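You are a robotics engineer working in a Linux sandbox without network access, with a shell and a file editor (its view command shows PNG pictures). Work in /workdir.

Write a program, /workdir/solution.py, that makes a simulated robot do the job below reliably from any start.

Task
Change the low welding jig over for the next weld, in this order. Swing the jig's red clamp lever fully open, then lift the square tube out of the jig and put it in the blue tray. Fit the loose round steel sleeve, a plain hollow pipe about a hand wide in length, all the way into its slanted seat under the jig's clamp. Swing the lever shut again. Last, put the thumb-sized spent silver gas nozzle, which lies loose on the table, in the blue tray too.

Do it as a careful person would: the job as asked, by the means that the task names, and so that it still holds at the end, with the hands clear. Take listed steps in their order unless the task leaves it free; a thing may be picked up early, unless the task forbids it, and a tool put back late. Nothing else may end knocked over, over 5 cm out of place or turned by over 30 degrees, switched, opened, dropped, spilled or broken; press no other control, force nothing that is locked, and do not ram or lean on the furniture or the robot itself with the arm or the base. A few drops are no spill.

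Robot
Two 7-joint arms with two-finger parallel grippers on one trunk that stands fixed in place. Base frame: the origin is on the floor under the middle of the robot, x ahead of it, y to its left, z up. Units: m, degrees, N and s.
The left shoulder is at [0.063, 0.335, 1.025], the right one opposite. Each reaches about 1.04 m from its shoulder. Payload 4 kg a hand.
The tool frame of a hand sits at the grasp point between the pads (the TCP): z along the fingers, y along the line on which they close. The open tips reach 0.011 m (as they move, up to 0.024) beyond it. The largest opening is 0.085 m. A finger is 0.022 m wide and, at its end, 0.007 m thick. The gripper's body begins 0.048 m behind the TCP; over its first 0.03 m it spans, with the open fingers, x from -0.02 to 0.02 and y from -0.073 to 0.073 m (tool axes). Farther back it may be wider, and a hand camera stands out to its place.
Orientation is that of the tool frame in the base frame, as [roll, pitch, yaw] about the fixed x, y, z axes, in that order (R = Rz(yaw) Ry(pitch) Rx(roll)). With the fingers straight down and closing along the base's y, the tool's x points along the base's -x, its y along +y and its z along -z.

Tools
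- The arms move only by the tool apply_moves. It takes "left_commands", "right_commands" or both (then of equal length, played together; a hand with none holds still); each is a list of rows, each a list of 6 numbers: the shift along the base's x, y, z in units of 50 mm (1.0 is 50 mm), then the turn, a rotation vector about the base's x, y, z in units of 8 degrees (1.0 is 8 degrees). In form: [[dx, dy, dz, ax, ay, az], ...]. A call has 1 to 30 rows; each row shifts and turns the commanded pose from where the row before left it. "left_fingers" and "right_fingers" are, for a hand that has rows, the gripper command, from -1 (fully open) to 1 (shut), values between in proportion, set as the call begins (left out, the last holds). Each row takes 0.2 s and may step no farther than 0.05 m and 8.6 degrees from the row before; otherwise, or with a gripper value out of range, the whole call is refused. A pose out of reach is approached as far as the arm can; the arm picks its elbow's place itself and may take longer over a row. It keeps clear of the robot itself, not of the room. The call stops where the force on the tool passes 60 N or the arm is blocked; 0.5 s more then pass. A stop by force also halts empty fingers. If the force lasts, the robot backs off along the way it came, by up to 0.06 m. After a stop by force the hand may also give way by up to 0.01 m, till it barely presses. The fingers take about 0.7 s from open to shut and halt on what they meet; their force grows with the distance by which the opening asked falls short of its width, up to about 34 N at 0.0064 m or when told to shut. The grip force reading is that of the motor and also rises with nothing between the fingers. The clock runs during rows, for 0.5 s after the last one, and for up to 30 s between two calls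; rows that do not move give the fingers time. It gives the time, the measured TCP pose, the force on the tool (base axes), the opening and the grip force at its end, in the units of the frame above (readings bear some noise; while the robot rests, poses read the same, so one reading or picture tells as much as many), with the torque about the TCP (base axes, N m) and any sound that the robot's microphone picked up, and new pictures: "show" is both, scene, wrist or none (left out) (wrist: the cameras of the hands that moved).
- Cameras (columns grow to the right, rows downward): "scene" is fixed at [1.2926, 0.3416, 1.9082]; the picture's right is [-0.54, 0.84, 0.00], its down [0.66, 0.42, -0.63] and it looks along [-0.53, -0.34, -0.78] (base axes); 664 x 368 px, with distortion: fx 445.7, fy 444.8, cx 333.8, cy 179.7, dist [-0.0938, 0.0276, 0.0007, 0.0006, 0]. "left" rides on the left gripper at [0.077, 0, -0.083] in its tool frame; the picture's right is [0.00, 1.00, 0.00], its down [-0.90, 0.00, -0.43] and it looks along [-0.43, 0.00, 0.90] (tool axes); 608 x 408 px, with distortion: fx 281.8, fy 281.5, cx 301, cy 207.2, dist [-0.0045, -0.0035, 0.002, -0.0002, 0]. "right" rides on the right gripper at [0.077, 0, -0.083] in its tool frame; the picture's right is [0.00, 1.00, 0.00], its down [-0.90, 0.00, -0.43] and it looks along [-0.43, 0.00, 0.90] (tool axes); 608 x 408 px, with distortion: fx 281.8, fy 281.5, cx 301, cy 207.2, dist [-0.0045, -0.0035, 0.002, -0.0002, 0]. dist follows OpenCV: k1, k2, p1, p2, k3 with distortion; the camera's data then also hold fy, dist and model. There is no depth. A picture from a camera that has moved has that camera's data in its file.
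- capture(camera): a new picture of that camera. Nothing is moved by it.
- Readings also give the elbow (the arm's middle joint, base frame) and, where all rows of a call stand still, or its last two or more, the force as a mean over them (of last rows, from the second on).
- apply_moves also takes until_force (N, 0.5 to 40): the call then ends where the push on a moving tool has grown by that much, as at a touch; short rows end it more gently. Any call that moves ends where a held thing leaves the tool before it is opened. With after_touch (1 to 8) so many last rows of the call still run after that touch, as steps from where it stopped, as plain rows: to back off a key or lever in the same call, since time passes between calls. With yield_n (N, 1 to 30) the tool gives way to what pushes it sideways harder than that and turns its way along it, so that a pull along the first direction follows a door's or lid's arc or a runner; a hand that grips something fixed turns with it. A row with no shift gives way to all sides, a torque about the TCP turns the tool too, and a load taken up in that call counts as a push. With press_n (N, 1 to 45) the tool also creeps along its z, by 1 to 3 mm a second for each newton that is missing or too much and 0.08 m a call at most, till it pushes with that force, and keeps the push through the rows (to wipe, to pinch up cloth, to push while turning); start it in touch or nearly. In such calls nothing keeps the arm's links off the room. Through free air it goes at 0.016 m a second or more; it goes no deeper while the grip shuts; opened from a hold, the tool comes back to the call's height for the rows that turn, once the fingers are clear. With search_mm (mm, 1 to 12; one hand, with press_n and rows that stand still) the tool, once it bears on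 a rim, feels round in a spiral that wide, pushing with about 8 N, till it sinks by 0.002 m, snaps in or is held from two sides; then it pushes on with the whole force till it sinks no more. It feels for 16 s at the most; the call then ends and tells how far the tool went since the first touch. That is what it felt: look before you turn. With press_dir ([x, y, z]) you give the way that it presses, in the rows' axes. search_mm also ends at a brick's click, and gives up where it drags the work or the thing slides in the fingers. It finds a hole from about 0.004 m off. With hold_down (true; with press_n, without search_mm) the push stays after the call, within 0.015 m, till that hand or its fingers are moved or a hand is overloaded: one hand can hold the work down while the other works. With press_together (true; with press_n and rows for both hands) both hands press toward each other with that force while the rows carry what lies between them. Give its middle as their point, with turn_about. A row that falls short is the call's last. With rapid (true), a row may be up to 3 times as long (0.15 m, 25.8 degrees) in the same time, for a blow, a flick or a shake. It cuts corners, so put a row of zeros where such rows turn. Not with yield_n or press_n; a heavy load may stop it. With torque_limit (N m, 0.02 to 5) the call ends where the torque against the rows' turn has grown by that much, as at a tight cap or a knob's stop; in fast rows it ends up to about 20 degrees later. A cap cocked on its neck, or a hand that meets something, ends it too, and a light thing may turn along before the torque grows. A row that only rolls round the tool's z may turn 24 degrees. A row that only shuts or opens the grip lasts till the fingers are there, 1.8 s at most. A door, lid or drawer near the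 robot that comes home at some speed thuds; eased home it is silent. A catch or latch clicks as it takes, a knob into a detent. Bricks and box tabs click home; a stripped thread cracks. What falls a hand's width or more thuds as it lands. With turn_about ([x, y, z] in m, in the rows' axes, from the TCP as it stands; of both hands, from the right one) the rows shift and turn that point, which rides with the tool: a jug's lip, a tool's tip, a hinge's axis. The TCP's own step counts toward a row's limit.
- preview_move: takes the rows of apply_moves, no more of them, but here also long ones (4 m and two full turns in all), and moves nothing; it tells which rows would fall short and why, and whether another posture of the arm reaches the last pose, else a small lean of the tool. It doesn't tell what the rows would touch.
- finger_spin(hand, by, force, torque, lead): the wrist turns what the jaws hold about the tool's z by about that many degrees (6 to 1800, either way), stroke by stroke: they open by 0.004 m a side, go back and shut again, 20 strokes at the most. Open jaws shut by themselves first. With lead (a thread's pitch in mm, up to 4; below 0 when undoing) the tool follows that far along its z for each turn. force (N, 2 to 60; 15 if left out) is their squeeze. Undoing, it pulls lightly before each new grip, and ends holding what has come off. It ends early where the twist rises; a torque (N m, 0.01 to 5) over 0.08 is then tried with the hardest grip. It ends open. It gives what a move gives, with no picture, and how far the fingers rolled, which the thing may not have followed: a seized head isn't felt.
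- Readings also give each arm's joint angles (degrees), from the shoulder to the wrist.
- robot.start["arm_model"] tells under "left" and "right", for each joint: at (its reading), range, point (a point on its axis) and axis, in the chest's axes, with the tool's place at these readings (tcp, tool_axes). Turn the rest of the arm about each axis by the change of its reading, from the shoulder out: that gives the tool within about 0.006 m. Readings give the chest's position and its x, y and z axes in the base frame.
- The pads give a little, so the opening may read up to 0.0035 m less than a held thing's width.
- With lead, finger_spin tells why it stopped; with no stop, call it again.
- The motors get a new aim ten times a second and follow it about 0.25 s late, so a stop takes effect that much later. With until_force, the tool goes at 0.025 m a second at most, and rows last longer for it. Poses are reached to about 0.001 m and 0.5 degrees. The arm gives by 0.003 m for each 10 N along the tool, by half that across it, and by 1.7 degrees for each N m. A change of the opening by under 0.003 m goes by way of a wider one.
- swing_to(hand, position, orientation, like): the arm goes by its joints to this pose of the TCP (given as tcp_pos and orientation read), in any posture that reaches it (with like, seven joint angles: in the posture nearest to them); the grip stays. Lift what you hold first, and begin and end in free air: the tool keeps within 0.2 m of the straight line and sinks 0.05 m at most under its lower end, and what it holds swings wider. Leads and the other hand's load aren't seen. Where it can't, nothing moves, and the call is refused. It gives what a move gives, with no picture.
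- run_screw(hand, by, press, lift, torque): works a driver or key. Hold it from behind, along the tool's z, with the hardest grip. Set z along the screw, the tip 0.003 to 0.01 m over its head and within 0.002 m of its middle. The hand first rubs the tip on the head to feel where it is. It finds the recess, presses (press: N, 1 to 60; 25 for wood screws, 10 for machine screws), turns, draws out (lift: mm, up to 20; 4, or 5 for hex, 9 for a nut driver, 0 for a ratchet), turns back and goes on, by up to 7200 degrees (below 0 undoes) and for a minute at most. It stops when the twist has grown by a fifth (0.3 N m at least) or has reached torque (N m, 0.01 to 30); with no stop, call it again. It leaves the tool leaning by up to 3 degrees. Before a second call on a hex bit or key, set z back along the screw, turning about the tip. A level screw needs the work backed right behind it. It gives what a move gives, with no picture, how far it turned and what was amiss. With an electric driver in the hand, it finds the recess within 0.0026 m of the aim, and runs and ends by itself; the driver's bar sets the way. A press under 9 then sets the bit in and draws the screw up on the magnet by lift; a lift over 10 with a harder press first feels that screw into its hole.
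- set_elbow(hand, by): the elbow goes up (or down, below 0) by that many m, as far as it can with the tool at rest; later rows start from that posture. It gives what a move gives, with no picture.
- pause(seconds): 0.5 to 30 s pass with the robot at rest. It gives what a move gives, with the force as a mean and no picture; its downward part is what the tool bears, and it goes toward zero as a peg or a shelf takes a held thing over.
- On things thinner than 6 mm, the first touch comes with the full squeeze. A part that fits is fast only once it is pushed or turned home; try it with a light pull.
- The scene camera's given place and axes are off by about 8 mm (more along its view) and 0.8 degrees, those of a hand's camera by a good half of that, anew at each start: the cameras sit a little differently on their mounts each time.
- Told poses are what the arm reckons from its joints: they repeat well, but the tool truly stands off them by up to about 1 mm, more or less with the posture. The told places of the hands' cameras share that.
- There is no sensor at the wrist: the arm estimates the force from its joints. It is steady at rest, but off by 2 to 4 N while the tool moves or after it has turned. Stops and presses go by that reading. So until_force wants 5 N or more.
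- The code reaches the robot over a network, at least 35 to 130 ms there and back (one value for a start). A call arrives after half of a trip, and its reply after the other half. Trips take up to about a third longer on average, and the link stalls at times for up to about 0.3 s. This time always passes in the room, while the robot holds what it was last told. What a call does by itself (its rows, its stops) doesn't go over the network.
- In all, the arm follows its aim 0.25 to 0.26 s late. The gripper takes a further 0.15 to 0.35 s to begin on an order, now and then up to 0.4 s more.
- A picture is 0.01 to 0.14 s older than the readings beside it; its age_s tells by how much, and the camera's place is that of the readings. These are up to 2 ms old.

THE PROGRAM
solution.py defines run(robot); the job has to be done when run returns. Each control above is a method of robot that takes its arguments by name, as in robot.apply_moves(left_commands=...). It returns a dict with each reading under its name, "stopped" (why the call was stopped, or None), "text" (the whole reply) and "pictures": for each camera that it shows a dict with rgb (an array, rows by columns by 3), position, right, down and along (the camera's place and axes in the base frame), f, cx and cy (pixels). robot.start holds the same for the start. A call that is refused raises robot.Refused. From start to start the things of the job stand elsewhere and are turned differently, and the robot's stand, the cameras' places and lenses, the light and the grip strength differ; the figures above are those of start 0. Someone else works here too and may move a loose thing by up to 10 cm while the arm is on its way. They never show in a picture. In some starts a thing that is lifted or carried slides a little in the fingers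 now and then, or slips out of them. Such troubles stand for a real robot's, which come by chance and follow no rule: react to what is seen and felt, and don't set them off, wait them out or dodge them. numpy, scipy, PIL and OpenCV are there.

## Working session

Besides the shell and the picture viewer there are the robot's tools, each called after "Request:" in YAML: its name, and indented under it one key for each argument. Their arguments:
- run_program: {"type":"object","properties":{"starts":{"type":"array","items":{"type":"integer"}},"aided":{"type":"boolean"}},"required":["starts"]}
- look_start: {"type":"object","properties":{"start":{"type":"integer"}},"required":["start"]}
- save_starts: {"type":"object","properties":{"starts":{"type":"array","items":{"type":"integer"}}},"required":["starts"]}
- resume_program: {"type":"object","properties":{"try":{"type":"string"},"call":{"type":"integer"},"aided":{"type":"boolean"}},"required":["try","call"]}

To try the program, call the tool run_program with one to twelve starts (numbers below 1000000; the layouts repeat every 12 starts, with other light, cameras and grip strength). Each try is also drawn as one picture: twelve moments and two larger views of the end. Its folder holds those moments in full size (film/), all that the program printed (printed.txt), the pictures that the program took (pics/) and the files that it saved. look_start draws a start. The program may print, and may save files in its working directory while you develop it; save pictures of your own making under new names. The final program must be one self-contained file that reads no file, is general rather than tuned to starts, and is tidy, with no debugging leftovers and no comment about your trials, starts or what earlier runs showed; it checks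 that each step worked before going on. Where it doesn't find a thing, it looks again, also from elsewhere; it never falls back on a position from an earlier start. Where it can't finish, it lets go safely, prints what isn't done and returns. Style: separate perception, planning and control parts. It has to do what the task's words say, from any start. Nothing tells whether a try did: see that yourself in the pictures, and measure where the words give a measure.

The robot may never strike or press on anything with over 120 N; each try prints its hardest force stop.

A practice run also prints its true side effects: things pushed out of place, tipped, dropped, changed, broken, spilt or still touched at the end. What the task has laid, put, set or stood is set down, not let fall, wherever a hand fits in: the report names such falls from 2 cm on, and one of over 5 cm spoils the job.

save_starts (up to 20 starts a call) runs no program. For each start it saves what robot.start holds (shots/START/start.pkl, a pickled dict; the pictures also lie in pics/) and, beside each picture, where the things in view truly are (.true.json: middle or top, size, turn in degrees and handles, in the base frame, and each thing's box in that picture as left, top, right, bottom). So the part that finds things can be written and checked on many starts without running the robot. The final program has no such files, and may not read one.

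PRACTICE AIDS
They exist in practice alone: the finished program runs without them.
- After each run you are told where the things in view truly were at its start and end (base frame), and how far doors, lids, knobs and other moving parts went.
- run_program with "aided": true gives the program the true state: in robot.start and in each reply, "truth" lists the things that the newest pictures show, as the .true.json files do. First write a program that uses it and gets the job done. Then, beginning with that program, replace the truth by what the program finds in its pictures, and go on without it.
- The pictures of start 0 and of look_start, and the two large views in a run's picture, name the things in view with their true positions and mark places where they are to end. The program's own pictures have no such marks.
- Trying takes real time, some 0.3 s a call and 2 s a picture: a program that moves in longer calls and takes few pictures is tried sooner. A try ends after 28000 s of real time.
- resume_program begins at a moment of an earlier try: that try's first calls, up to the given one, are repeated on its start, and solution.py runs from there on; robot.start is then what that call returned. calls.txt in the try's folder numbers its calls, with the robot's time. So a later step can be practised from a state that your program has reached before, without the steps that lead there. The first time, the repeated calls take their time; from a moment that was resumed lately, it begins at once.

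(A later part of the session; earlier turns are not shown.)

```bash
cd /workdir; cat src/d_planning.py
```

```text
# ======================================================================================
# Planning
# ======================================================================================

class Arm:
    """Kinematics of one arm, for many postures (rows of seven angles in radians) at once."""

    def __init__(self, start, name):
        model = start["arm_model"][name]
        chest = pose(start["chest position"], np.transpose(start["chest axes"]))
        self.given = np.radians(model["at"])
        self.low, self.high = np.radians(model["range"]).T
        self.points = apply(chest, model["point"])
        self.axes = unit(np.array(model["axis"]) @ chest[:3, :3].T)
        tool_axes = np.array(model["tool_axes"])
        self.tool = chest @ frame(model["tcp"], tool_axes[2], tool_axes[0])
        self.shoulder = self.points[1]
        self.cross = np.cross(np.eye(3), self.axes[:, None])

    def chain(self, q):
        """The joints' places and axes, and the tool's pose."""
        R, p = np.tile(np.eye(3), (len(q), 1, 1)), np.zeros((len(q), 3))
        points, axes = [], []
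        for point, axis, K, angle in zip(self.points, self.axes, self.cross, (q - self.given).T):
            points.append(R @ point + p)
            axes.append(R @ axis)
            angle = angle[:, None, None]
            R = R @ (np.eye(3) + np.sin(angle) * K + (1 - np.cos(angle)) * (K @ K))
            p = points[-1] - R @ point
        T = np.tile(np.eye(4), (len(q), 1, 1))
        T[:, :3, :3], T[:, :3, 3] = R, p
        return np.stack(points, 1), np.stack(axes, 1), T @ self.tool

    def tool_at(self, q):
        return self.chain(q[None])[2][0]

    def solve(self, q, goals, rounds, damping=1e-5):
        """Bring the tool to the goals by the least joint motion; also tells which got there."""
        for _ in range(rounds):
            points, axes, T = self.chain(q)
            J = np.concatenate([np.cross(axes, T[:, None, :3, 3] - points), axes], 2)
            error = np.concatenate(difference(T, goals), 1)[..., None]
            step = (J @ np.linalg.solve(J.transpose(0, 2, 1) @ J + damping * np.eye(6), error))[..., 0]
            q = q + step / np.maximum(1, np.abs(step).max(1, keepdims=True) / 0.5)
        shift, spin = difference(self.chain(q)[2], goals)
        return q, (norm(shift) < 0.001) & (norm(spin) < 0.005)

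    def slack(self, q):
        """How far each joint is from the end of its range, in degrees."""
        return np.degrees(np.minimum(q - self.low, self.high - q))

    def may_reach(self, goals):
        wrist = norm(backed(goals, 0.31)[..., :3, 3] - self.shoulder)
        return (wrist > 0.25) & (wrist < 0.732)

    def postures(self, goals, now, tries):
        """Many postures that reach the goals: the goal's index for each, and the postures."""
        index = np.repeat(np.arange(len(goals)), tries)
        q = np.radians(np.random.default_rng(0).uniform(
            (-60, -10, -70, 40, -170, -90, -170), (60, 80, 70, 130, 170, 90, 170), (len(index), 7)))
        toward = backed(goals, 0.31)[index, :3, 3] - self.shoulder
        q[:, 0] += np.arctan2(toward[:, 1], toward[:, 0]) * self.axes[0, 2]
        q[::tries] = now
        q, _ = self.solve(q, goals[index], 14, damping=2e-3)
        q, reached = self.solve(q, goals[index], 4)
        q = (q + np.pi) % (2 * np.pi) - np.pi
        keep = reached & (self.slack(q).min(1) > MIN_SLACK)
        return index[keep], q[keep]

    def link_balls(self, points):
        """Balls round the upper arm and the forearm."""
        shoulder, elbow, wrist = points[:, 1, None], points[:, 3, None], points[:, 5, None]
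        upper, fore = np.linspace(0.3, 1, 6)[:, None], np.linspace(0.2, 1, 6)[:, None]
        centres = np.concatenate([shoulder + upper * (elbow - shoulder), elbow + fore * (wrist - elbow)], 1)
        return centres, np.array([0.05] * 5 + [0.068] + [0.05] * 5 + [0.056])

    def column(self):
        return rod(self.shoulder - 0.28 * Z, self.shoulder, 0.06)

    def blocks(self, q):
        """This arm as an obstacle to the other one."""
        points, _, T = (a[0] for a in self.chain(q[None]))
        return [self.column(), rod(points[1], points[3], 0.075), rod(points[3], points[5], 0.07),
                rod(points[5], T[:3, 3], 0.08), rod(*apply(T, [(0.07, 0, -0.09), (0.06, 0, -0.15)]), 0.06)]


MIN_SLACK = 6.0                                     # degrees that every joint keeps in hand
LEAST_GAPS = np.array([0.012, 0.005, 0.0005, 0.004])  # for links, hand, fingers and load
GOOD_GAPS = np.array([0.05, 0.025, 0.008, 0.025])


def gap_to(blocks, centres, radii):
    """The least gap between the blocks and each set of balls."""
    flat = centres.reshape(-1, 3).astype(np.float32)
    low, high = flat.min(0) - 0.13, flat.max(0) + 0.13
    least = np.ones(len(flat), np.float32)
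    for b in blocks:
        extent = np.abs(b.at[:3, :3]) @ b.half + b.radius
        if np.any(b.at[:3, 3] + extent < low) or np.any(b.at[:3, 3] - extent > high):
            continue
        out = np.abs((flat - np.float32(b.at[:3, 3])) @ np.float32(b.at[:3, :3])) - np.float32(b.half)
        np.maximum(out, 0, out=out)
        np.minimum(least, np.sqrt(np.einsum("ij,ij->i", out, out)) - b.radius, out=least)
    return (least.reshape(centres.shape[:-1]) - radii).min(-1)


def hand_gaps(T, blocks, opening):
    """Gaps of the hand's body and of the fingers at these tool poses."""
    return [gap_to(blocks, apply(T, balls[:, :3]), balls[:, 3]) for balls in (HAND_BALLS, finger_balls(opening))]


def gaps(arm, q, blocks, opening, load=None):
    """Gaps of links, hand, fingers and load. load is a Shape and its poses in the tool's frame."""
    points, _, T = arm.chain(q)
    links, radii = arm.link_balls(points)
    near_hand = blocks + [arm.column()]
    hand, fingers = hand_gaps(T, near_hand, opening)
    folded = norm(apply(T, HAND_BALLS[::2, :3])[:, :, None] - links[:, None, :5]).min((1, 2)) - 0.11
    carried = np.ones(len(q))
    if load is not None:
        balls = load[0].balls()
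        carried = gap_to(near_hand, apply(T @ load[1], balls[:, :3]), balls[:, 3])
    return np.stack([gap_to(blocks, links, radii), np.minimum(hand, folded), fingers, carried], 1)


def strain(arm, q, gap):
    """What speaks against postures with these gaps; infinite where they won't do at all."""
    slack = arm.slack(q)
    cost = (np.clip(1 - slack / 25, 0, 1) ** 2).sum(1) * 2 + (np.clip(1 - gap / GOOD_GAPS, 0, 1) ** 2).sum(1) * 1.5
    return np.where((slack.min(1) > MIN_SLACK) & (gap > LEAST_GAPS).all(1), cost, np.inf)


@dataclass
class Leg:
    """A straight move of the tool to a goal, with the things to keep clear of on the way."""
    goal: np.ndarray
    opening: float
    blocks: list
    load: tuple = None


@dataclass
class Option:
    """One way to do something: legs, of which the first only names where the tool begins."""
    legs: list
    cost: float = 0.0
    note: object = None


def rehearse(arm, q, options):
    """The cost of following each option's legs from its posture. All have like legs."""
    cost = np.array([o.cost for o in options], float)
    q = q.copy()
    at = np.array([o.legs[0].goal for o in options])
    for k, leg in enumerate(options[0].legs[1:], 1):
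        goals = np.array([o.legs[k].goal for o in options])
        held = np.array([o.legs[k].load[1] for o in options]) if leg.load else None
        shift, spin = difference(at, goals)
        steps = int(max(norm(shift).max() / 0.02, norm(spin).max() / 0.07)) + 1
        worst = np.zeros(len(q))
        for s in np.arange(1, steps + 1) / steps:
            on = np.isfinite(cost + worst)
            if not on.any():
                return cost + worst
            new, reached = arm.solve(q[on], stepped(at[on], s * shift[on], s * spin[on]), 2)
            jump = np.abs(new - q[on]).max(1)
            gap = gaps(arm, new, leg.blocks, leg.opening, leg.load and (leg.load[0], held[on]))
            worst[on] = np.maximum(worst[on], np.where(reached & (jump < 0.3), strain(arm, new, gap), np.inf))
            cost[on] += 0.15 * jump + 4 * np.maximum(jump - 0.13, 0)
            q[on] = new
        cost += worst / np.sqrt(len(options[0].legs) - 1)
        at = goals
    return cost


def rank(arm, now, options, tries=16, keep=500):
    """The options that the arm can follow, best first, as (cost, option, starting posture)."""
    options = [o for o in options if arm.may_reach(np.array([leg.goal for leg in o.legs])).all()]
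    for k in range(len(options[0].legs) if options else 0):
        if options:
            leg = options[0].legs[k]
            hand, fingers = hand_gaps(np.array([o.legs[k].goal for o in options]), leg.blocks, leg.opening)
            options = [o for o, ok in zip(options, (hand > LEAST_GAPS[1]) & (fingers > LEAST_GAPS[2])) if ok]
    options = sorted(options, key=lambda o: o.cost)[:160]
    if not options:
        return []
    index, q = arm.postures(np.array([o.legs[0].goal for o in options]), now, max(tries, 160 // len(options)))
    if not len(q):
        return []
    first = options[0].legs[0]
    load = first.load and (first.load[0], np.array([options[i].legs[0].load[1] for i in index]))
    cost = strain(arm, q, gaps(arm, q, first.blocks, first.opening, load))
    cost += 0.2 * np.abs(q - now).max(1) + 0.15 * np.abs(q[:, 2]) + 0.1 * np.abs(q[:, 4]) + 2 * (q[:, 1] < -0.7)
    best = [k for k in np.argsort(cost + [options[i].cost for i in index])[:keep] if np.isfinite(cost[k])]
    if not best:
        return []
    chosen, q = [options[i] for i in index[best]], q[best]
    cost = cost[best] + rehearse(arm, q, chosen)
    return [(cost[k], chosen[k], q[k]) for k in np.argsort(cost) if np.isfinite(cost[k])]


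def joint_way(arm, start, goal, leg):
    """Postures to swing through from start to goal, clear of the leg's blocks; None if there are none."""
    def gap(q):
        return gaps(arm, q, leg.blocks, leg.opening, leg.load)

    wanted = np.minimum([0.03, 0.025, 0.025, 0.02], gap(np.array([start, goal])).min(0) - 0.003)

    def free(a, b):
        a, b = np.broadcast_arrays(np.atleast_2d(a), np.atleast_2d(b))
        ok = np.ones(len(a), bool)
        steps = int(np.abs(b - a)[:, :6].max() / 0.035 + np.abs(b - a)[:, 6].max() / 0.2) + 2
        shares = np.linspace(0, 1, steps + 1)
        for some in np.array_split(np.random.default_rng(0).permutation(shares), 1 if len(a) == 1 else 8):
            if ok.any() and len(some):
                q = a[ok, None] + some[:, None] * (b - a)[ok, None]
                ok[ok] = (gap(q.reshape(-1, 7)) > wanted).reshape(len(q), -1).all(1)
        return ok

    if free(start, goal)[0]:
        return [goal]
    rng = np.random.default_rng(0)
    from_start, to_goal = np.empty((0, 7)), np.empty((0, 7))
    for spread in (0.2, 0.4, 0.7, 1.0):
        via = start + rng.uniform(0, 1, (150, 1)) * (goal - start) + rng.normal(0, spread, (150, 7))
        via = via[(arm.slack(via).min(1) > MIN_SLACK) & (gap(via) > wanted + 0.02).all(1)]
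        if not len(via):
            continue
        ahead, behind = free(start, via), free(via, goal)
        if (ahead & behind).any():
            via = via[ahead & behind]
            return [via[np.argmin(norm(via - start) + norm(via - goal))], goal]
        from_start, to_goal = np.r_[from_start, via[ahead]], np.r_[to_goal, via[behind]]
    pairs = sorted(product(from_start, to_goal), key=lambda p: norm(np.diff([start, *p, goal], axis=0)).sum())[:300]
    if pairs:
        ok = free(*np.swapaxes(pairs, 0, 1))
        if ok.any():
            return [*pairs[np.argmax(ok)], goal]
    return None


# ---- tool poses for each kind of work

def view_pose(target, azimuth, elevation, distance, roll=0):
    """The tool's pose from which its camera looks at the target, heading and dipping as given."""
    along = heading(azimuth) * np.cos(np.radians(elevation)) - Z * np.sin(np.radians(elevation))
    return frame(target - distance * along, along, heading(azimuth - 90)) @ turn(Z, roll) @ inverse(CAMERA)


def grip_pose(along, lean, spin, depth=0.0):
    """A grip in a thing's frame, at a point on its axis.

    The fingers close across the axis. With no lean they point square at it, else they lean
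    toward the thing's -z end; the camera is toward its +z end. spin turns the grip about the axis.
    """
    return pose(along * Z) @ turn(Z, spin) @ turn(Y, lean) @ frame(depth * X, X, Z)


def view_options(target, wish, blocks, opening):
    """Ways to look at the target from about the (azimuth, elevation, distance, roll) wished for."""
    azimuth, elevation, distance, roll = wish
    options = []
    for swing, dip, back in product((0, -15, 15, -35, 35, -60, 60), (0, -12, 12, -25, 25), (0, 0.06, 0.14)):
        T = view_pose(target, azimuth + swing, elevation + dip, distance + back, roll)
        sight = target + np.linspace(0.35, 1, 20)[:, None] * ((T @ CAMERA)[:3, 3] - target)
        if gap_to(blocks, sight[None], 0.0)[0] > 0.02:
            options.append(Option([Leg(T, opening, blocks)], abs(swing) / 25 + abs(dip) / 20 + back * 10))
    return options


LEVER_OPENING, LEVER_GRIP = 0.05, 0.019
LEVER_OVERTRAVEL = 1.0


def lever_options(jig, start, end, blocks):
    """Ways to take the handle from the front and swing it from one angle to the other."""
    angles = np.linspace(start, end + np.copysign(LEVER_OVERTRAVEL, end - LEVER_SWING / 2), 9)
    before, after = ([handle_block(jig, a), clamp_arm_block(jig, a)] for a in (start, end))
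    options = []
    for lean, camera_below, side in product((0, -15, 15, 30), (0, 180), (0, 180)):
        grip = grip_pose(0.066, lean, side, -0.004) @ turn(Z, camera_below)
        arc = [lever_pose(jig, a) @ grip for a in angles]
        legs = [Leg(backed(arc[0], 0.08), LEVER_OPENING, blocks + before), Leg(arc[0], LEVER_OPENING, blocks + before)]
        legs += [Leg(T, LEVER_GRIP, blocks) for T in arc[1:]]
        legs += [Leg(backed(arc[-1], 0.08), LEVER_OPENING, blocks + after)]
        options.append(Option(legs, abs(lean) / 30 + camera_below / 180))
    return options


def tube_grips():
    """Grips (pose, cost) on the tube's point of balance, with the finger tips short of its far side."""
    for lean, spin, flip in product((0, -20, 20), (0, 90, 180, 270), (0, 180)):
        grip = grip_pose(0, lean, spin, -0.007 - abs(lean) / 8000)
        yield pose(TUBE_BALANCE * Z) @ turn(X, flip) @ grip, abs(lean) / 20


def round_grips(at, along, leans, depth):
    """Grips (pose, cost) on a round thing that stands or lies at this pose."""
    upright = abs(at[2, 2]) > 0.5
    for flip in (0, 180):
        end = at @ turn(X, flip)
        if upright and end[2, 2] < 0:
            continue
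        from_above = np.degrees(np.arctan2(-end[2, 1], -end[2, 0]))
        spins = [(s, 0) for s in range(0, 360, 15)] if upright else [
            (from_above + s, abs(s) / 10) for s in (0, -10, 10, -20, 20, -30, 30)]
        for (spin, cost), (lean, lean_cost) in product(spins, leans):
            grip = turn(X, flip) @ grip_pose(along, lean, spin)
            if not upright:
                grip = backed(grip, depth(at @ grip))
            yield grip, cost + lean_cost


def off_table(table, opening):
    """A function that tells how far to draw a grip back so that the finger tips stay off the table."""
    def depth(T):
        balls = finger_balls(opening)
        lowest = (apply(T, balls[:, :3])[:, 2] - balls[:, 3]).min()
        return max(0.0, (table + 0.0015 - lowest) / max(-T[2, 2], 0.3))
    return depth


def pick_legs(shape, at, grip, opening, blocks, lift):
    """Come up to the thing, close on it and lift it."""
    T, with_thing = at @ grip, blocks + [shape.block(at)]
    return [Leg(backed(T, APPROACH), opening, with_thing), Leg(T, opening, with_thing),
            Leg(moved(T, lift * Z), shape.width, blocks)]


APPROACH = 0.09


def tray_legs(shape, place, held, height, blocks):
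    """Carry the thing over the tray, lower it to its place and leave."""
    T, load = place @ inverse(held), (shape, held)
    return [Leg(moved(T, height * Z), shape.width, blocks, load), Leg(moved(T, 0.012 * Z), shape.width, blocks),
            Leg(moved(backed(T, 0.03), 0.07 * Z), shape.width + 0.02, blocks)]


def seat_legs(seat, held, front, blocks):
    """Carry the sleeve to the front of the jig and over its seat, set it in and leave."""
    T = seat @ pose(SLEEVE_LENGTH / 2 * Z) @ inverse(held)
    over, load = moved(T, 0.055 * seat[:3, 2]), (SLEEVE, held)
    return [Leg(moved(over, front), SLEEVE.width, blocks, load), Leg(over, SLEEVE.width, blocks, load),
            Leg(T, SLEEVE.width, blocks), Leg(backed(T, 0.08), SEAT_OPENING, blocks)]


SEAT_OPENING = 0.052
```

```bash
cd /workdir; cat src/e_control.py src/f_job.py
```

```text
# ======================================================================================
# Control
# ======================================================================================

class Dropped(Trouble):
    """What the hand held has left it."""


class Rig:
    """The robot and its latest readings."""

    def __init__(self, robot):
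        self.robot, self.readings = robot, robot.start

    def call(self, control, **arguments):
        try:
            reply = getattr(self.robot, control)(**arguments)
        except self.robot.Refused as refusal:
            raise Trouble(f"{control} was refused: {refusal}") from None
        if "left_tcp_pos" in reply:
            self.readings = reply
        return reply

    def picture(self, camera):
        return self.call("capture", camera=camera)["pictures"][camera]


class Hand:
    """Moves one arm and its gripper."""

    def __init__(self, rig, name):
        self.rig, self.name = rig, name
        self.arm = Arm(rig.robot.start, name)
        self.opening = FULL_OPENING
        self.holding = None

    def reading(self, what):
        return np.array(self.rig.readings[f"{self.name}_{what}"], float)

    @property
    def pose(self):
        axes = Rotation.from_euler("xyz", self.reading("orientation"), degrees=True).as_matrix()
        return pose(self.reading("tcp_pos"), axes)

    @property
    def posture(self):
        return np.radians(self.reading("joint angles"))

    @property
    def width(self):
        return float(self.reading("gripper_width"))

    def _call(self, control, **arguments):
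        stopped = self.rig.call(control, **arguments)["stopped"]
        if self.holding and self.width < 0.6 * self.holding.width:
            lost, self.holding = self.holding, None
            raise Dropped(f"the {lost.name} left the fingers")
        return stopped

    def _play(self, rows, **settings):
        for k in range(0, len(rows), 30):
            stopped = self._call("apply_moves", **{f"{self.name}_commands": rows[k:k + 30]}, **settings)
            if stopped:
                return stopped
        return None

    def _rows(self, goals, step, degrees):
        rows, at = [], self.pose
        for goal in goals:
            shift, spin = difference(at, goal)
            count = int(max(norm(shift) / step, np.degrees(norm(spin)) / degrees)) + 1
            rows += [(np.r_[shift / 0.05, np.degrees(spin) / 8] / count).tolist()] * count
            at = goal
        return rows

    def move(self, *goals, step=0.02, degrees=4.0):
        """Go through the goals in straight lines."""
        stopped = self._play(self._rows(goals, step, degrees))
        if stopped:
            raise Trouble(f"the {self.name} hand was {stopped}")

    def settle(self, goal):
        """Take out what is left of the error after a move."""
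        for _ in range(3):
            shift, spin = difference(self.pose, goal)
            if norm(shift) < 0.0005 and norm(spin) < 0.005:
                break
            self.move(goal, step=0.003)

    def feel(self, goal, force=6.0, step=0.002):
        """Go toward the goal till the tool touches something; tells whether it did."""
        return bool(self._play(self._rows([goal], step, 2.0), until_force=force))

    def swing(self, postures):
        """Go by the joints through these postures, in pieces short enough to keep to the way planned."""
        for goal in postures:
            start = self.posture
            pieces = int(np.abs(goal - start)[:6].max() / np.radians(60)) + 1
            for share in np.arange(1, pieces + 1) / pieces:
                q = start + share * (goal - start)
                T = self.arm.tool_at(q)
                stopped = self._call(
                    "swing_to", hand=self.name, position=T[:3, 3].tolist(), like=np.degrees(q).tolist(),
                    orientation=roll_pitch_yaw(T))
                if stopped:
                    raise Trouble(f"the {self.name} arm was {stopped}")

    def fingers(self, opening):
        """Set the fingers; 0 grips as hard as they can."""
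        if opening > 0:
            self.holding = None
        self._play([[0.0] * 6] * 2, **{f"{self.name}_fingers": float(np.clip(1 - 2 * opening / FULL_OPENING, -1, 1))})
        self.opening = self.width


# ======================================================================================
# The job
# ======================================================================================

import builtins
def print(*a):
    with open('log.txt','a') as f: builtins.print(*a,file=f)
    if str(a[0]).startswith('TROUBLE'): builtins.print(*a)


class Job:
    def __init__(self, robot):
        self.rig = Rig(robot)
        self.left, self.right = Hand(self.rig, "left"), Hand(self.rig, "right")
        self.jig = self.tray = None
        self.lever = 0.0
        self.at = {}
        self.shots=[dict(tag='start',camera=c,pic=p,truth=robot.start['truth'],tool=None if c=='scene' else getattr(self,c).pose,width=0.085) for c,p in robot.start['pictures'].items()]
        self.truth = {t['name']: t for t in robot.start['truth']}

    def log(self, hand, tag):
        r=self.rig.readings;n=hand.name
        print(tag,n[0],'t',r['t'],r[n+'_tcp_pos'],r[n+'_orientation'],'F',r[n+'_contact_force'],'T',r[n+'_torque'],'w',r[n+'_gripper_width'],'q',np.round(r[n+'_joint angles']).astype(int).tolist(),(r['stopped'] or '')[:90],[l[:100] for l in r['text'].split('\n') if not l.startswith(('left','right','chest','t:','stopped'))] or '')

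    def picture(self, name, tag):
        r = self.rig.call('capture', camera=name)
        for t in r['truth']:
            old=self.truth.get(t['name'])
            if old and t['name'] in ('round sleeve','spent gas nozzle','square tube','tube tray') and norm(np.subtract(old['centre'],t['centre']))>0.003: print('   truth',t['name'],t['centre'],t['yaw'],t['tilt'])
            self.truth[t['name']] = t
        hand = getattr(self, name, None)
        self.shots.append(dict(tag=tag, camera=name, pic=r['pictures'][name], truth=r['truth'], tool=hand and hand.pose, width=hand and hand.width))

    def true_pose(self, shape):
        t = self.truth[{TUBE:'square tube',SLEEVE:'round sleeve',NOZZLE:'spent gas nozzle'}[shape]]
        if shape is TUBE: return frame(t['centre'], -heading(t['yaw']), Z)
        if t['tilt']<30: return pose(t['centre'])
        return frame(t['centre'], heading(t['yaw']+90), Z)

    def other(self, hand):
        return self.right if hand is self.left else self.left

    def blocks(self, hand, without=()):
        other = self.other(hand)
        blocks = trunk_blocks() + other.arm.blocks(other.posture)
        if self.jig is None:
            return blocks + [block(np.eye(4), 0.48, 2, -2, 2, 0, 1.4), block(np.eye(4), 0, 2, -2, 2, 0, 0.95)]
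        blocks += jig_blocks(self.jig) + bench_blocks(self.jig)
        if "lever" not in without:
            blocks += [handle_block(self.jig, self.lever), clamp_arm_block(self.jig, self.lever)]
        if self.tray is not None:
            blocks += tray_blocks(self.tray)
        return blocks + [shape.block(at) for shape, at in self.at.items() if shape not in without]

    def begin(self, hand, options):
        """Take the hand to the beginning of the best of the options, and return that option."""
        ranked = rank(hand.arm, hand.posture, options)
        for cost, option, q in ranked[:6]:
            first = option.legs[0]
            way = joint_way(hand.arm, hand.posture, q, Leg(first.goal, max(first.opening, hand.opening), first.blocks, first.load))
            if way:
                print('plan', len(options), len(ranked), round(cost,2), round(option.cost,2), len(way), np.round(np.degrees(q)))
                if not hand.holding and abs(hand.opening - first.opening) > 0.003:
                    hand.fingers(first.opening)
                hand.swing(way)
                self.log(hand,'begun')
                return option
        raise Trouble(f"the {hand.name} hand found no clear way")

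    def look(self, hand, target, wish, tag):
        self.begin(hand, view_options(target, wish, self.blocks(hand), FULL_OPENING))
        self.picture(hand.name, tag)

    def park(self, hand):
        side = 1 if hand is self.left else -1
        blocks = self.blocks(hand)
        options = [Option([Leg(view_pose(np.array([x, y * side, z]), -side * a, e, 0), FULL_OPENING, blocks)], abs(y-0.42)*5+abs(e-60)/20+abs(a-35)/20+abs(z-1.32)*5)
                   for x, y, z, a, e in product((0.28, 0.33), (0.36,0.42,0.5), (1.25, 1.32), (20,35,50), (60, 70, 80))]
        self.begin(hand, options)

    def survey(self):
        for hand in (self.left, self.right):
            hand.move(moved(hand.pose, [min(0, 0.33 - hand.pose[0, 3]), 0, 0]))
        for hand in (self.right, self.left):
            self.park(hand)
        for c in ('left','right','scene'): self.picture(c,'lookout')
        self.jig = pose(np.array(self.truth['jig clamp lever']['pivot']) - LEVER_PIVOT)
        t = self.truth['tube tray']
        self.tray = pose(np.array(t['centre']) - 0.015 * Z) @ turn(Z, t['yaw'])
        self.at = {TUBE: self.jig @ TUBE_IN_JIG, SLEEVE: self.true_pose(SLEEVE)}
        middle = apply(self.jig, (0, 0.12, 0.1))
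        for wish in ((0, 70, 0.36, 0), (-10, 30, 0.33, 0), (-60, 45, 0.33, 0), (-15, 55, 0.36, 90)):
            self.look(self.left, middle, wish, 'jig')
        self.park(self.left)
        for wish in ((10, 70, 0.36, 0), (5, 30, 0.33, 0)):
            self.look(self.right, middle, wish, 'jig')

    def swing_lever(self, end):
        hand = self.right
        legs = self.begin(hand, lever_options(self.jig, self.lever, end, self.blocks(hand, ["lever"]))).legs
        self.picture(hand.name,'lever before')
        hand.move(legs[1].goal); hand.settle(legs[1].goal)
        hand.fingers(0); self.log(hand,'grip')
        hand.move(*[leg.goal for leg in legs[2:-1]]); self.log(hand,'swung')
        self.lever = end
        hand.fingers(LEVER_OPENING); self.log(hand,'open')
        hand.move(legs[-1].goal)
        self.picture(hand.name,'lever after')
        self.park(hand)

    def pick(self, hand, shape, legs):
        self.picture(hand.name,'before '+shape.name)
        if norm(self.true_pose(shape)[:3,3]-self.at[shape][:3,3])>0.003: raise Trouble('moved')
        hand.move(legs[1].goal); hand.settle(legs[1].goal); self.log(hand,'at')
        self.picture(hand.name,'at '+shape.name)
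        if norm(self.true_pose(shape)[:3,3]-self.at[shape][:3,3])>0.003:
            hand.move(legs[0].goal)
            raise Trouble('moved late')
        hand.fingers(0); self.log(hand,'grip')
        hand.holding = shape
        del self.at[shape]
        hand.move(legs[2].goal, step=0.008); self.log(hand,'lifted')
        self.picture(hand.name,'lifted '+shape.name)

    def to_tray(self, hand, shape, options):
        option = self.begin(hand, options); legs = option.legs
        self.pick(hand, shape, legs)
        hand.move(*[leg.goal for leg in legs[3:-2]]); self.log(hand,'carried')
        self.picture(hand.name,'carried '+shape.name)
        hand.move(legs[-2].goal, step=0.012)
        hand.feel(moved(legs[-2].goal, -0.02 * Z), 5); self.log(hand,'down'); print(hand.pose[:3,3]-legs[-2].goal[:3,3]+0.012*Z)
        hand.fingers(shape.width + 0.02)
        hand.move(legs[-1].goal)
        self.at[shape] = option.note
        self.picture(hand.name,'placed '+shape.name)

    def remove_tube(self):
        hand, at = self.left, self.at[TUBE]
        self.look(hand, self.tray[:3,3]*[1,0,1], (-30, 80, 0.5, 0), 'side')
        blocks = self.blocks(hand, [TUBE])
        options = []
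        for (grip, cost), aside, flip, back in product(tube_grips(), (-0.05, 0.05), (0, 180), (0.0, 0.1)):
            held = inverse(grip)
            legs = pick_legs(TUBE, at, grip, 0.066, blocks, 0.045)
            legs.append(Leg(moved(legs[-1].goal, -back * self.jig[:3, 0]), TUBE.width, blocks, (TUBE, held)))
            place = self.tray @ frame((0, aside, TRAY_FLOOR + TUBE_SIDE / 2), heading(flip), Z)
            place = min((place @ turn(Z, s) for s in (0, 90, 180, 270)), key=lambda P: (P @ grip)[2, 2])
            if place[:3,2]@at[:3,2]>0:
                options.append(Option(legs + tray_legs(TUBE, place, held, 0.08, blocks), cost, place))
        self.to_tray(hand, TUBE, options)
        self.look(hand, self.tray[:3,3], (-20, 80, 0.42, 0), 'tray')

    def fit_sleeve(self):
        hand = self.left
        seat = self.jig @ SEAT
        self.look(hand, seat[:3,3], (-35, 45, 0.22, 0), 'seat')
        for wish in ((-50, 75, 0.33, 0), (-70, 45, 0.3, 0)):
            self.look(hand, self.true_pose(SLEEVE)[:3,3], wish, 'sleeve')
        at = self.at[SLEEVE] = self.true_pose(SLEEVE)
        blocks = self.blocks(hand, [SLEEVE])
        options = []
        for (grip, cost), spin, back in product(round_grips(at, 0.026, ((30, 0), (45, 0.5), (15, 0.7), (0, 1.5)), off_table(self.jig[2, 3], 0.04)), (0, -15, 15), (0, 0.07)):
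            held = inverse(grip)
            legs = pick_legs(SLEEVE, at, grip, 0.07, blocks, 0.05)
            legs.append(Leg(moved(legs[-1].goal, -back * unit(legs[-1].goal[:3, 2] * [1, 1, 0])), SLEEVE.width, blocks, (SLEEVE, held)))
            if held[0, 2] < 0:
                held = held @ turn(X, 180)
            held = frame(held[:3, 3], held[:3, 2], Z)
            options.append(Option(legs + seat_legs(seat @ turn(Z, spin), held, -0.12 * self.jig[:3, 0], blocks), cost + abs(spin) / 30 + back))
        legs = self.begin(hand, options).legs
        self.pick(hand, SLEEVE, legs)
        hand.move(legs[3].goal, legs[4].goal); self.log(hand,'front')
        self.picture(hand.name, 'front')
        up = -seat[:3, 1] * 0.004; a = seat[:3, 2]
        hand.move(moved(legs[5].goal, up)); self.log(hand,'over')
        self.picture(hand.name, 'over')
        T = legs[6].goal
        rel=lambda: print('   rel',np.round((hand.pose[:3,3]-T[:3,3])@seat[:3,:3]*1000,1), 'F',np.round(hand.reading('contact_force')@seat[:3,:3],1),'T',np.round(hand.reading('torque')@seat[:3,:3],2))
        hand.move(moved(T, up + 0.016 * a), step=0.01); hand.settle(moved(T, up + 0.016 * a)); rel()
        print(hand.feel(moved(T, up - 0.006 * a))); self.log(hand,'floor'); rel()
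        self.picture(hand.name, 'floor')
        print(hand.feel(moved(hand.pose, 0.0007*a+seat[:3,1]*0.01), step=0.001)); self.log(hand,'ledge'); rel()
        self.picture(hand.name, 'ledge')
        hand.fingers(SEAT_OPENING); rel()
        self.picture(hand.name, 'released')
        hand.move(backed(hand.pose, 0.08), step=0.01)
        self.at[SLEEVE] = seat @ pose(0.05 * Z)
        self.picture(hand.name, 'seated')
        self.look(hand, seat[:3,3]+0.04*a, (-10, 25, 0.24, 0), 'seated side')
        self.park(hand)

    def remove_nozzle(self):
        hand = self.left
        for wish in ((-10, 80, 0.33, 0), (-40, 55, 0.3, 0)):
            self.look(hand, self.true_pose(NOZZLE)[:3,3], wish, 'nozzle')
        at = self.at[NOZZLE] = self.true_pose(NOZZLE)
        blocks = self.blocks(hand, [NOZZLE])
        aside = -np.sign(apply(inverse(self.tray), self.at[TUBE][:3, 3])[1]) * 0.045
        options = []
        for (grip, cost), along, swing in product(round_grips(at, 0, ((0, 0), (-15, 0.1), (-30, 0.4), (15, 0.3), (30, 0.7), (-40, 1.0)), off_table(self.jig[2, 3], 0.02)), (0, -0.07, 0.07), (0, -45, 45)):
            held = inverse(grip)
            place = pose(apply(self.tray, (along, aside, TRAY_FLOOR + NOZZLE_RADIUS))) @ turn(Z, swing) @ pose(axes=at[:3, :3])
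            options.append(Option(pick_legs(NOZZLE, at, grip, 0.045, blocks, 0.06) + tray_legs(NOZZLE, place, held, 0.06, blocks), cost + abs(along) * 3 + abs(swing) / 150, place))
        self.to_tray(hand, NOZZLE, options)
        self.look(hand, self.tray[:3,3], (-20, 80, 0.42, 0), 'tray')


def run(robot):
    job = Job(robot)
    try: run2(job)
    finally:
        import pickle
        pickle.dump(job.shots, open('shots.pkl','wb'))

def run2(job):
    for step in (job.survey, lambda: job.swing_lever(LEVER_SWING), job.remove_tube, job.fit_sleeve, lambda: job.swing_lever(0), job.remove_nozzle):
        for attempt in range(3):
            try:
                step()
                break
            except Trouble as trouble:
                print('TROUBLE', trouble)
                for h in (job.left, job.right): job.log(h,'trouble')
                for c in ('left','scene'): job.picture(c,'trouble')
                if job.left.holding: return
                job.left.move(moved(job.left.pose,0.06*Z))
                job.left.fingers(0.085)
                if step==job.remove_tube: job.at[TUBE]=job.true_pose(TUBE)
                if step==job.fit_sleeve: job.at[SLEEVE]=job.true_pose(SLEEVE)
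        else: return
```

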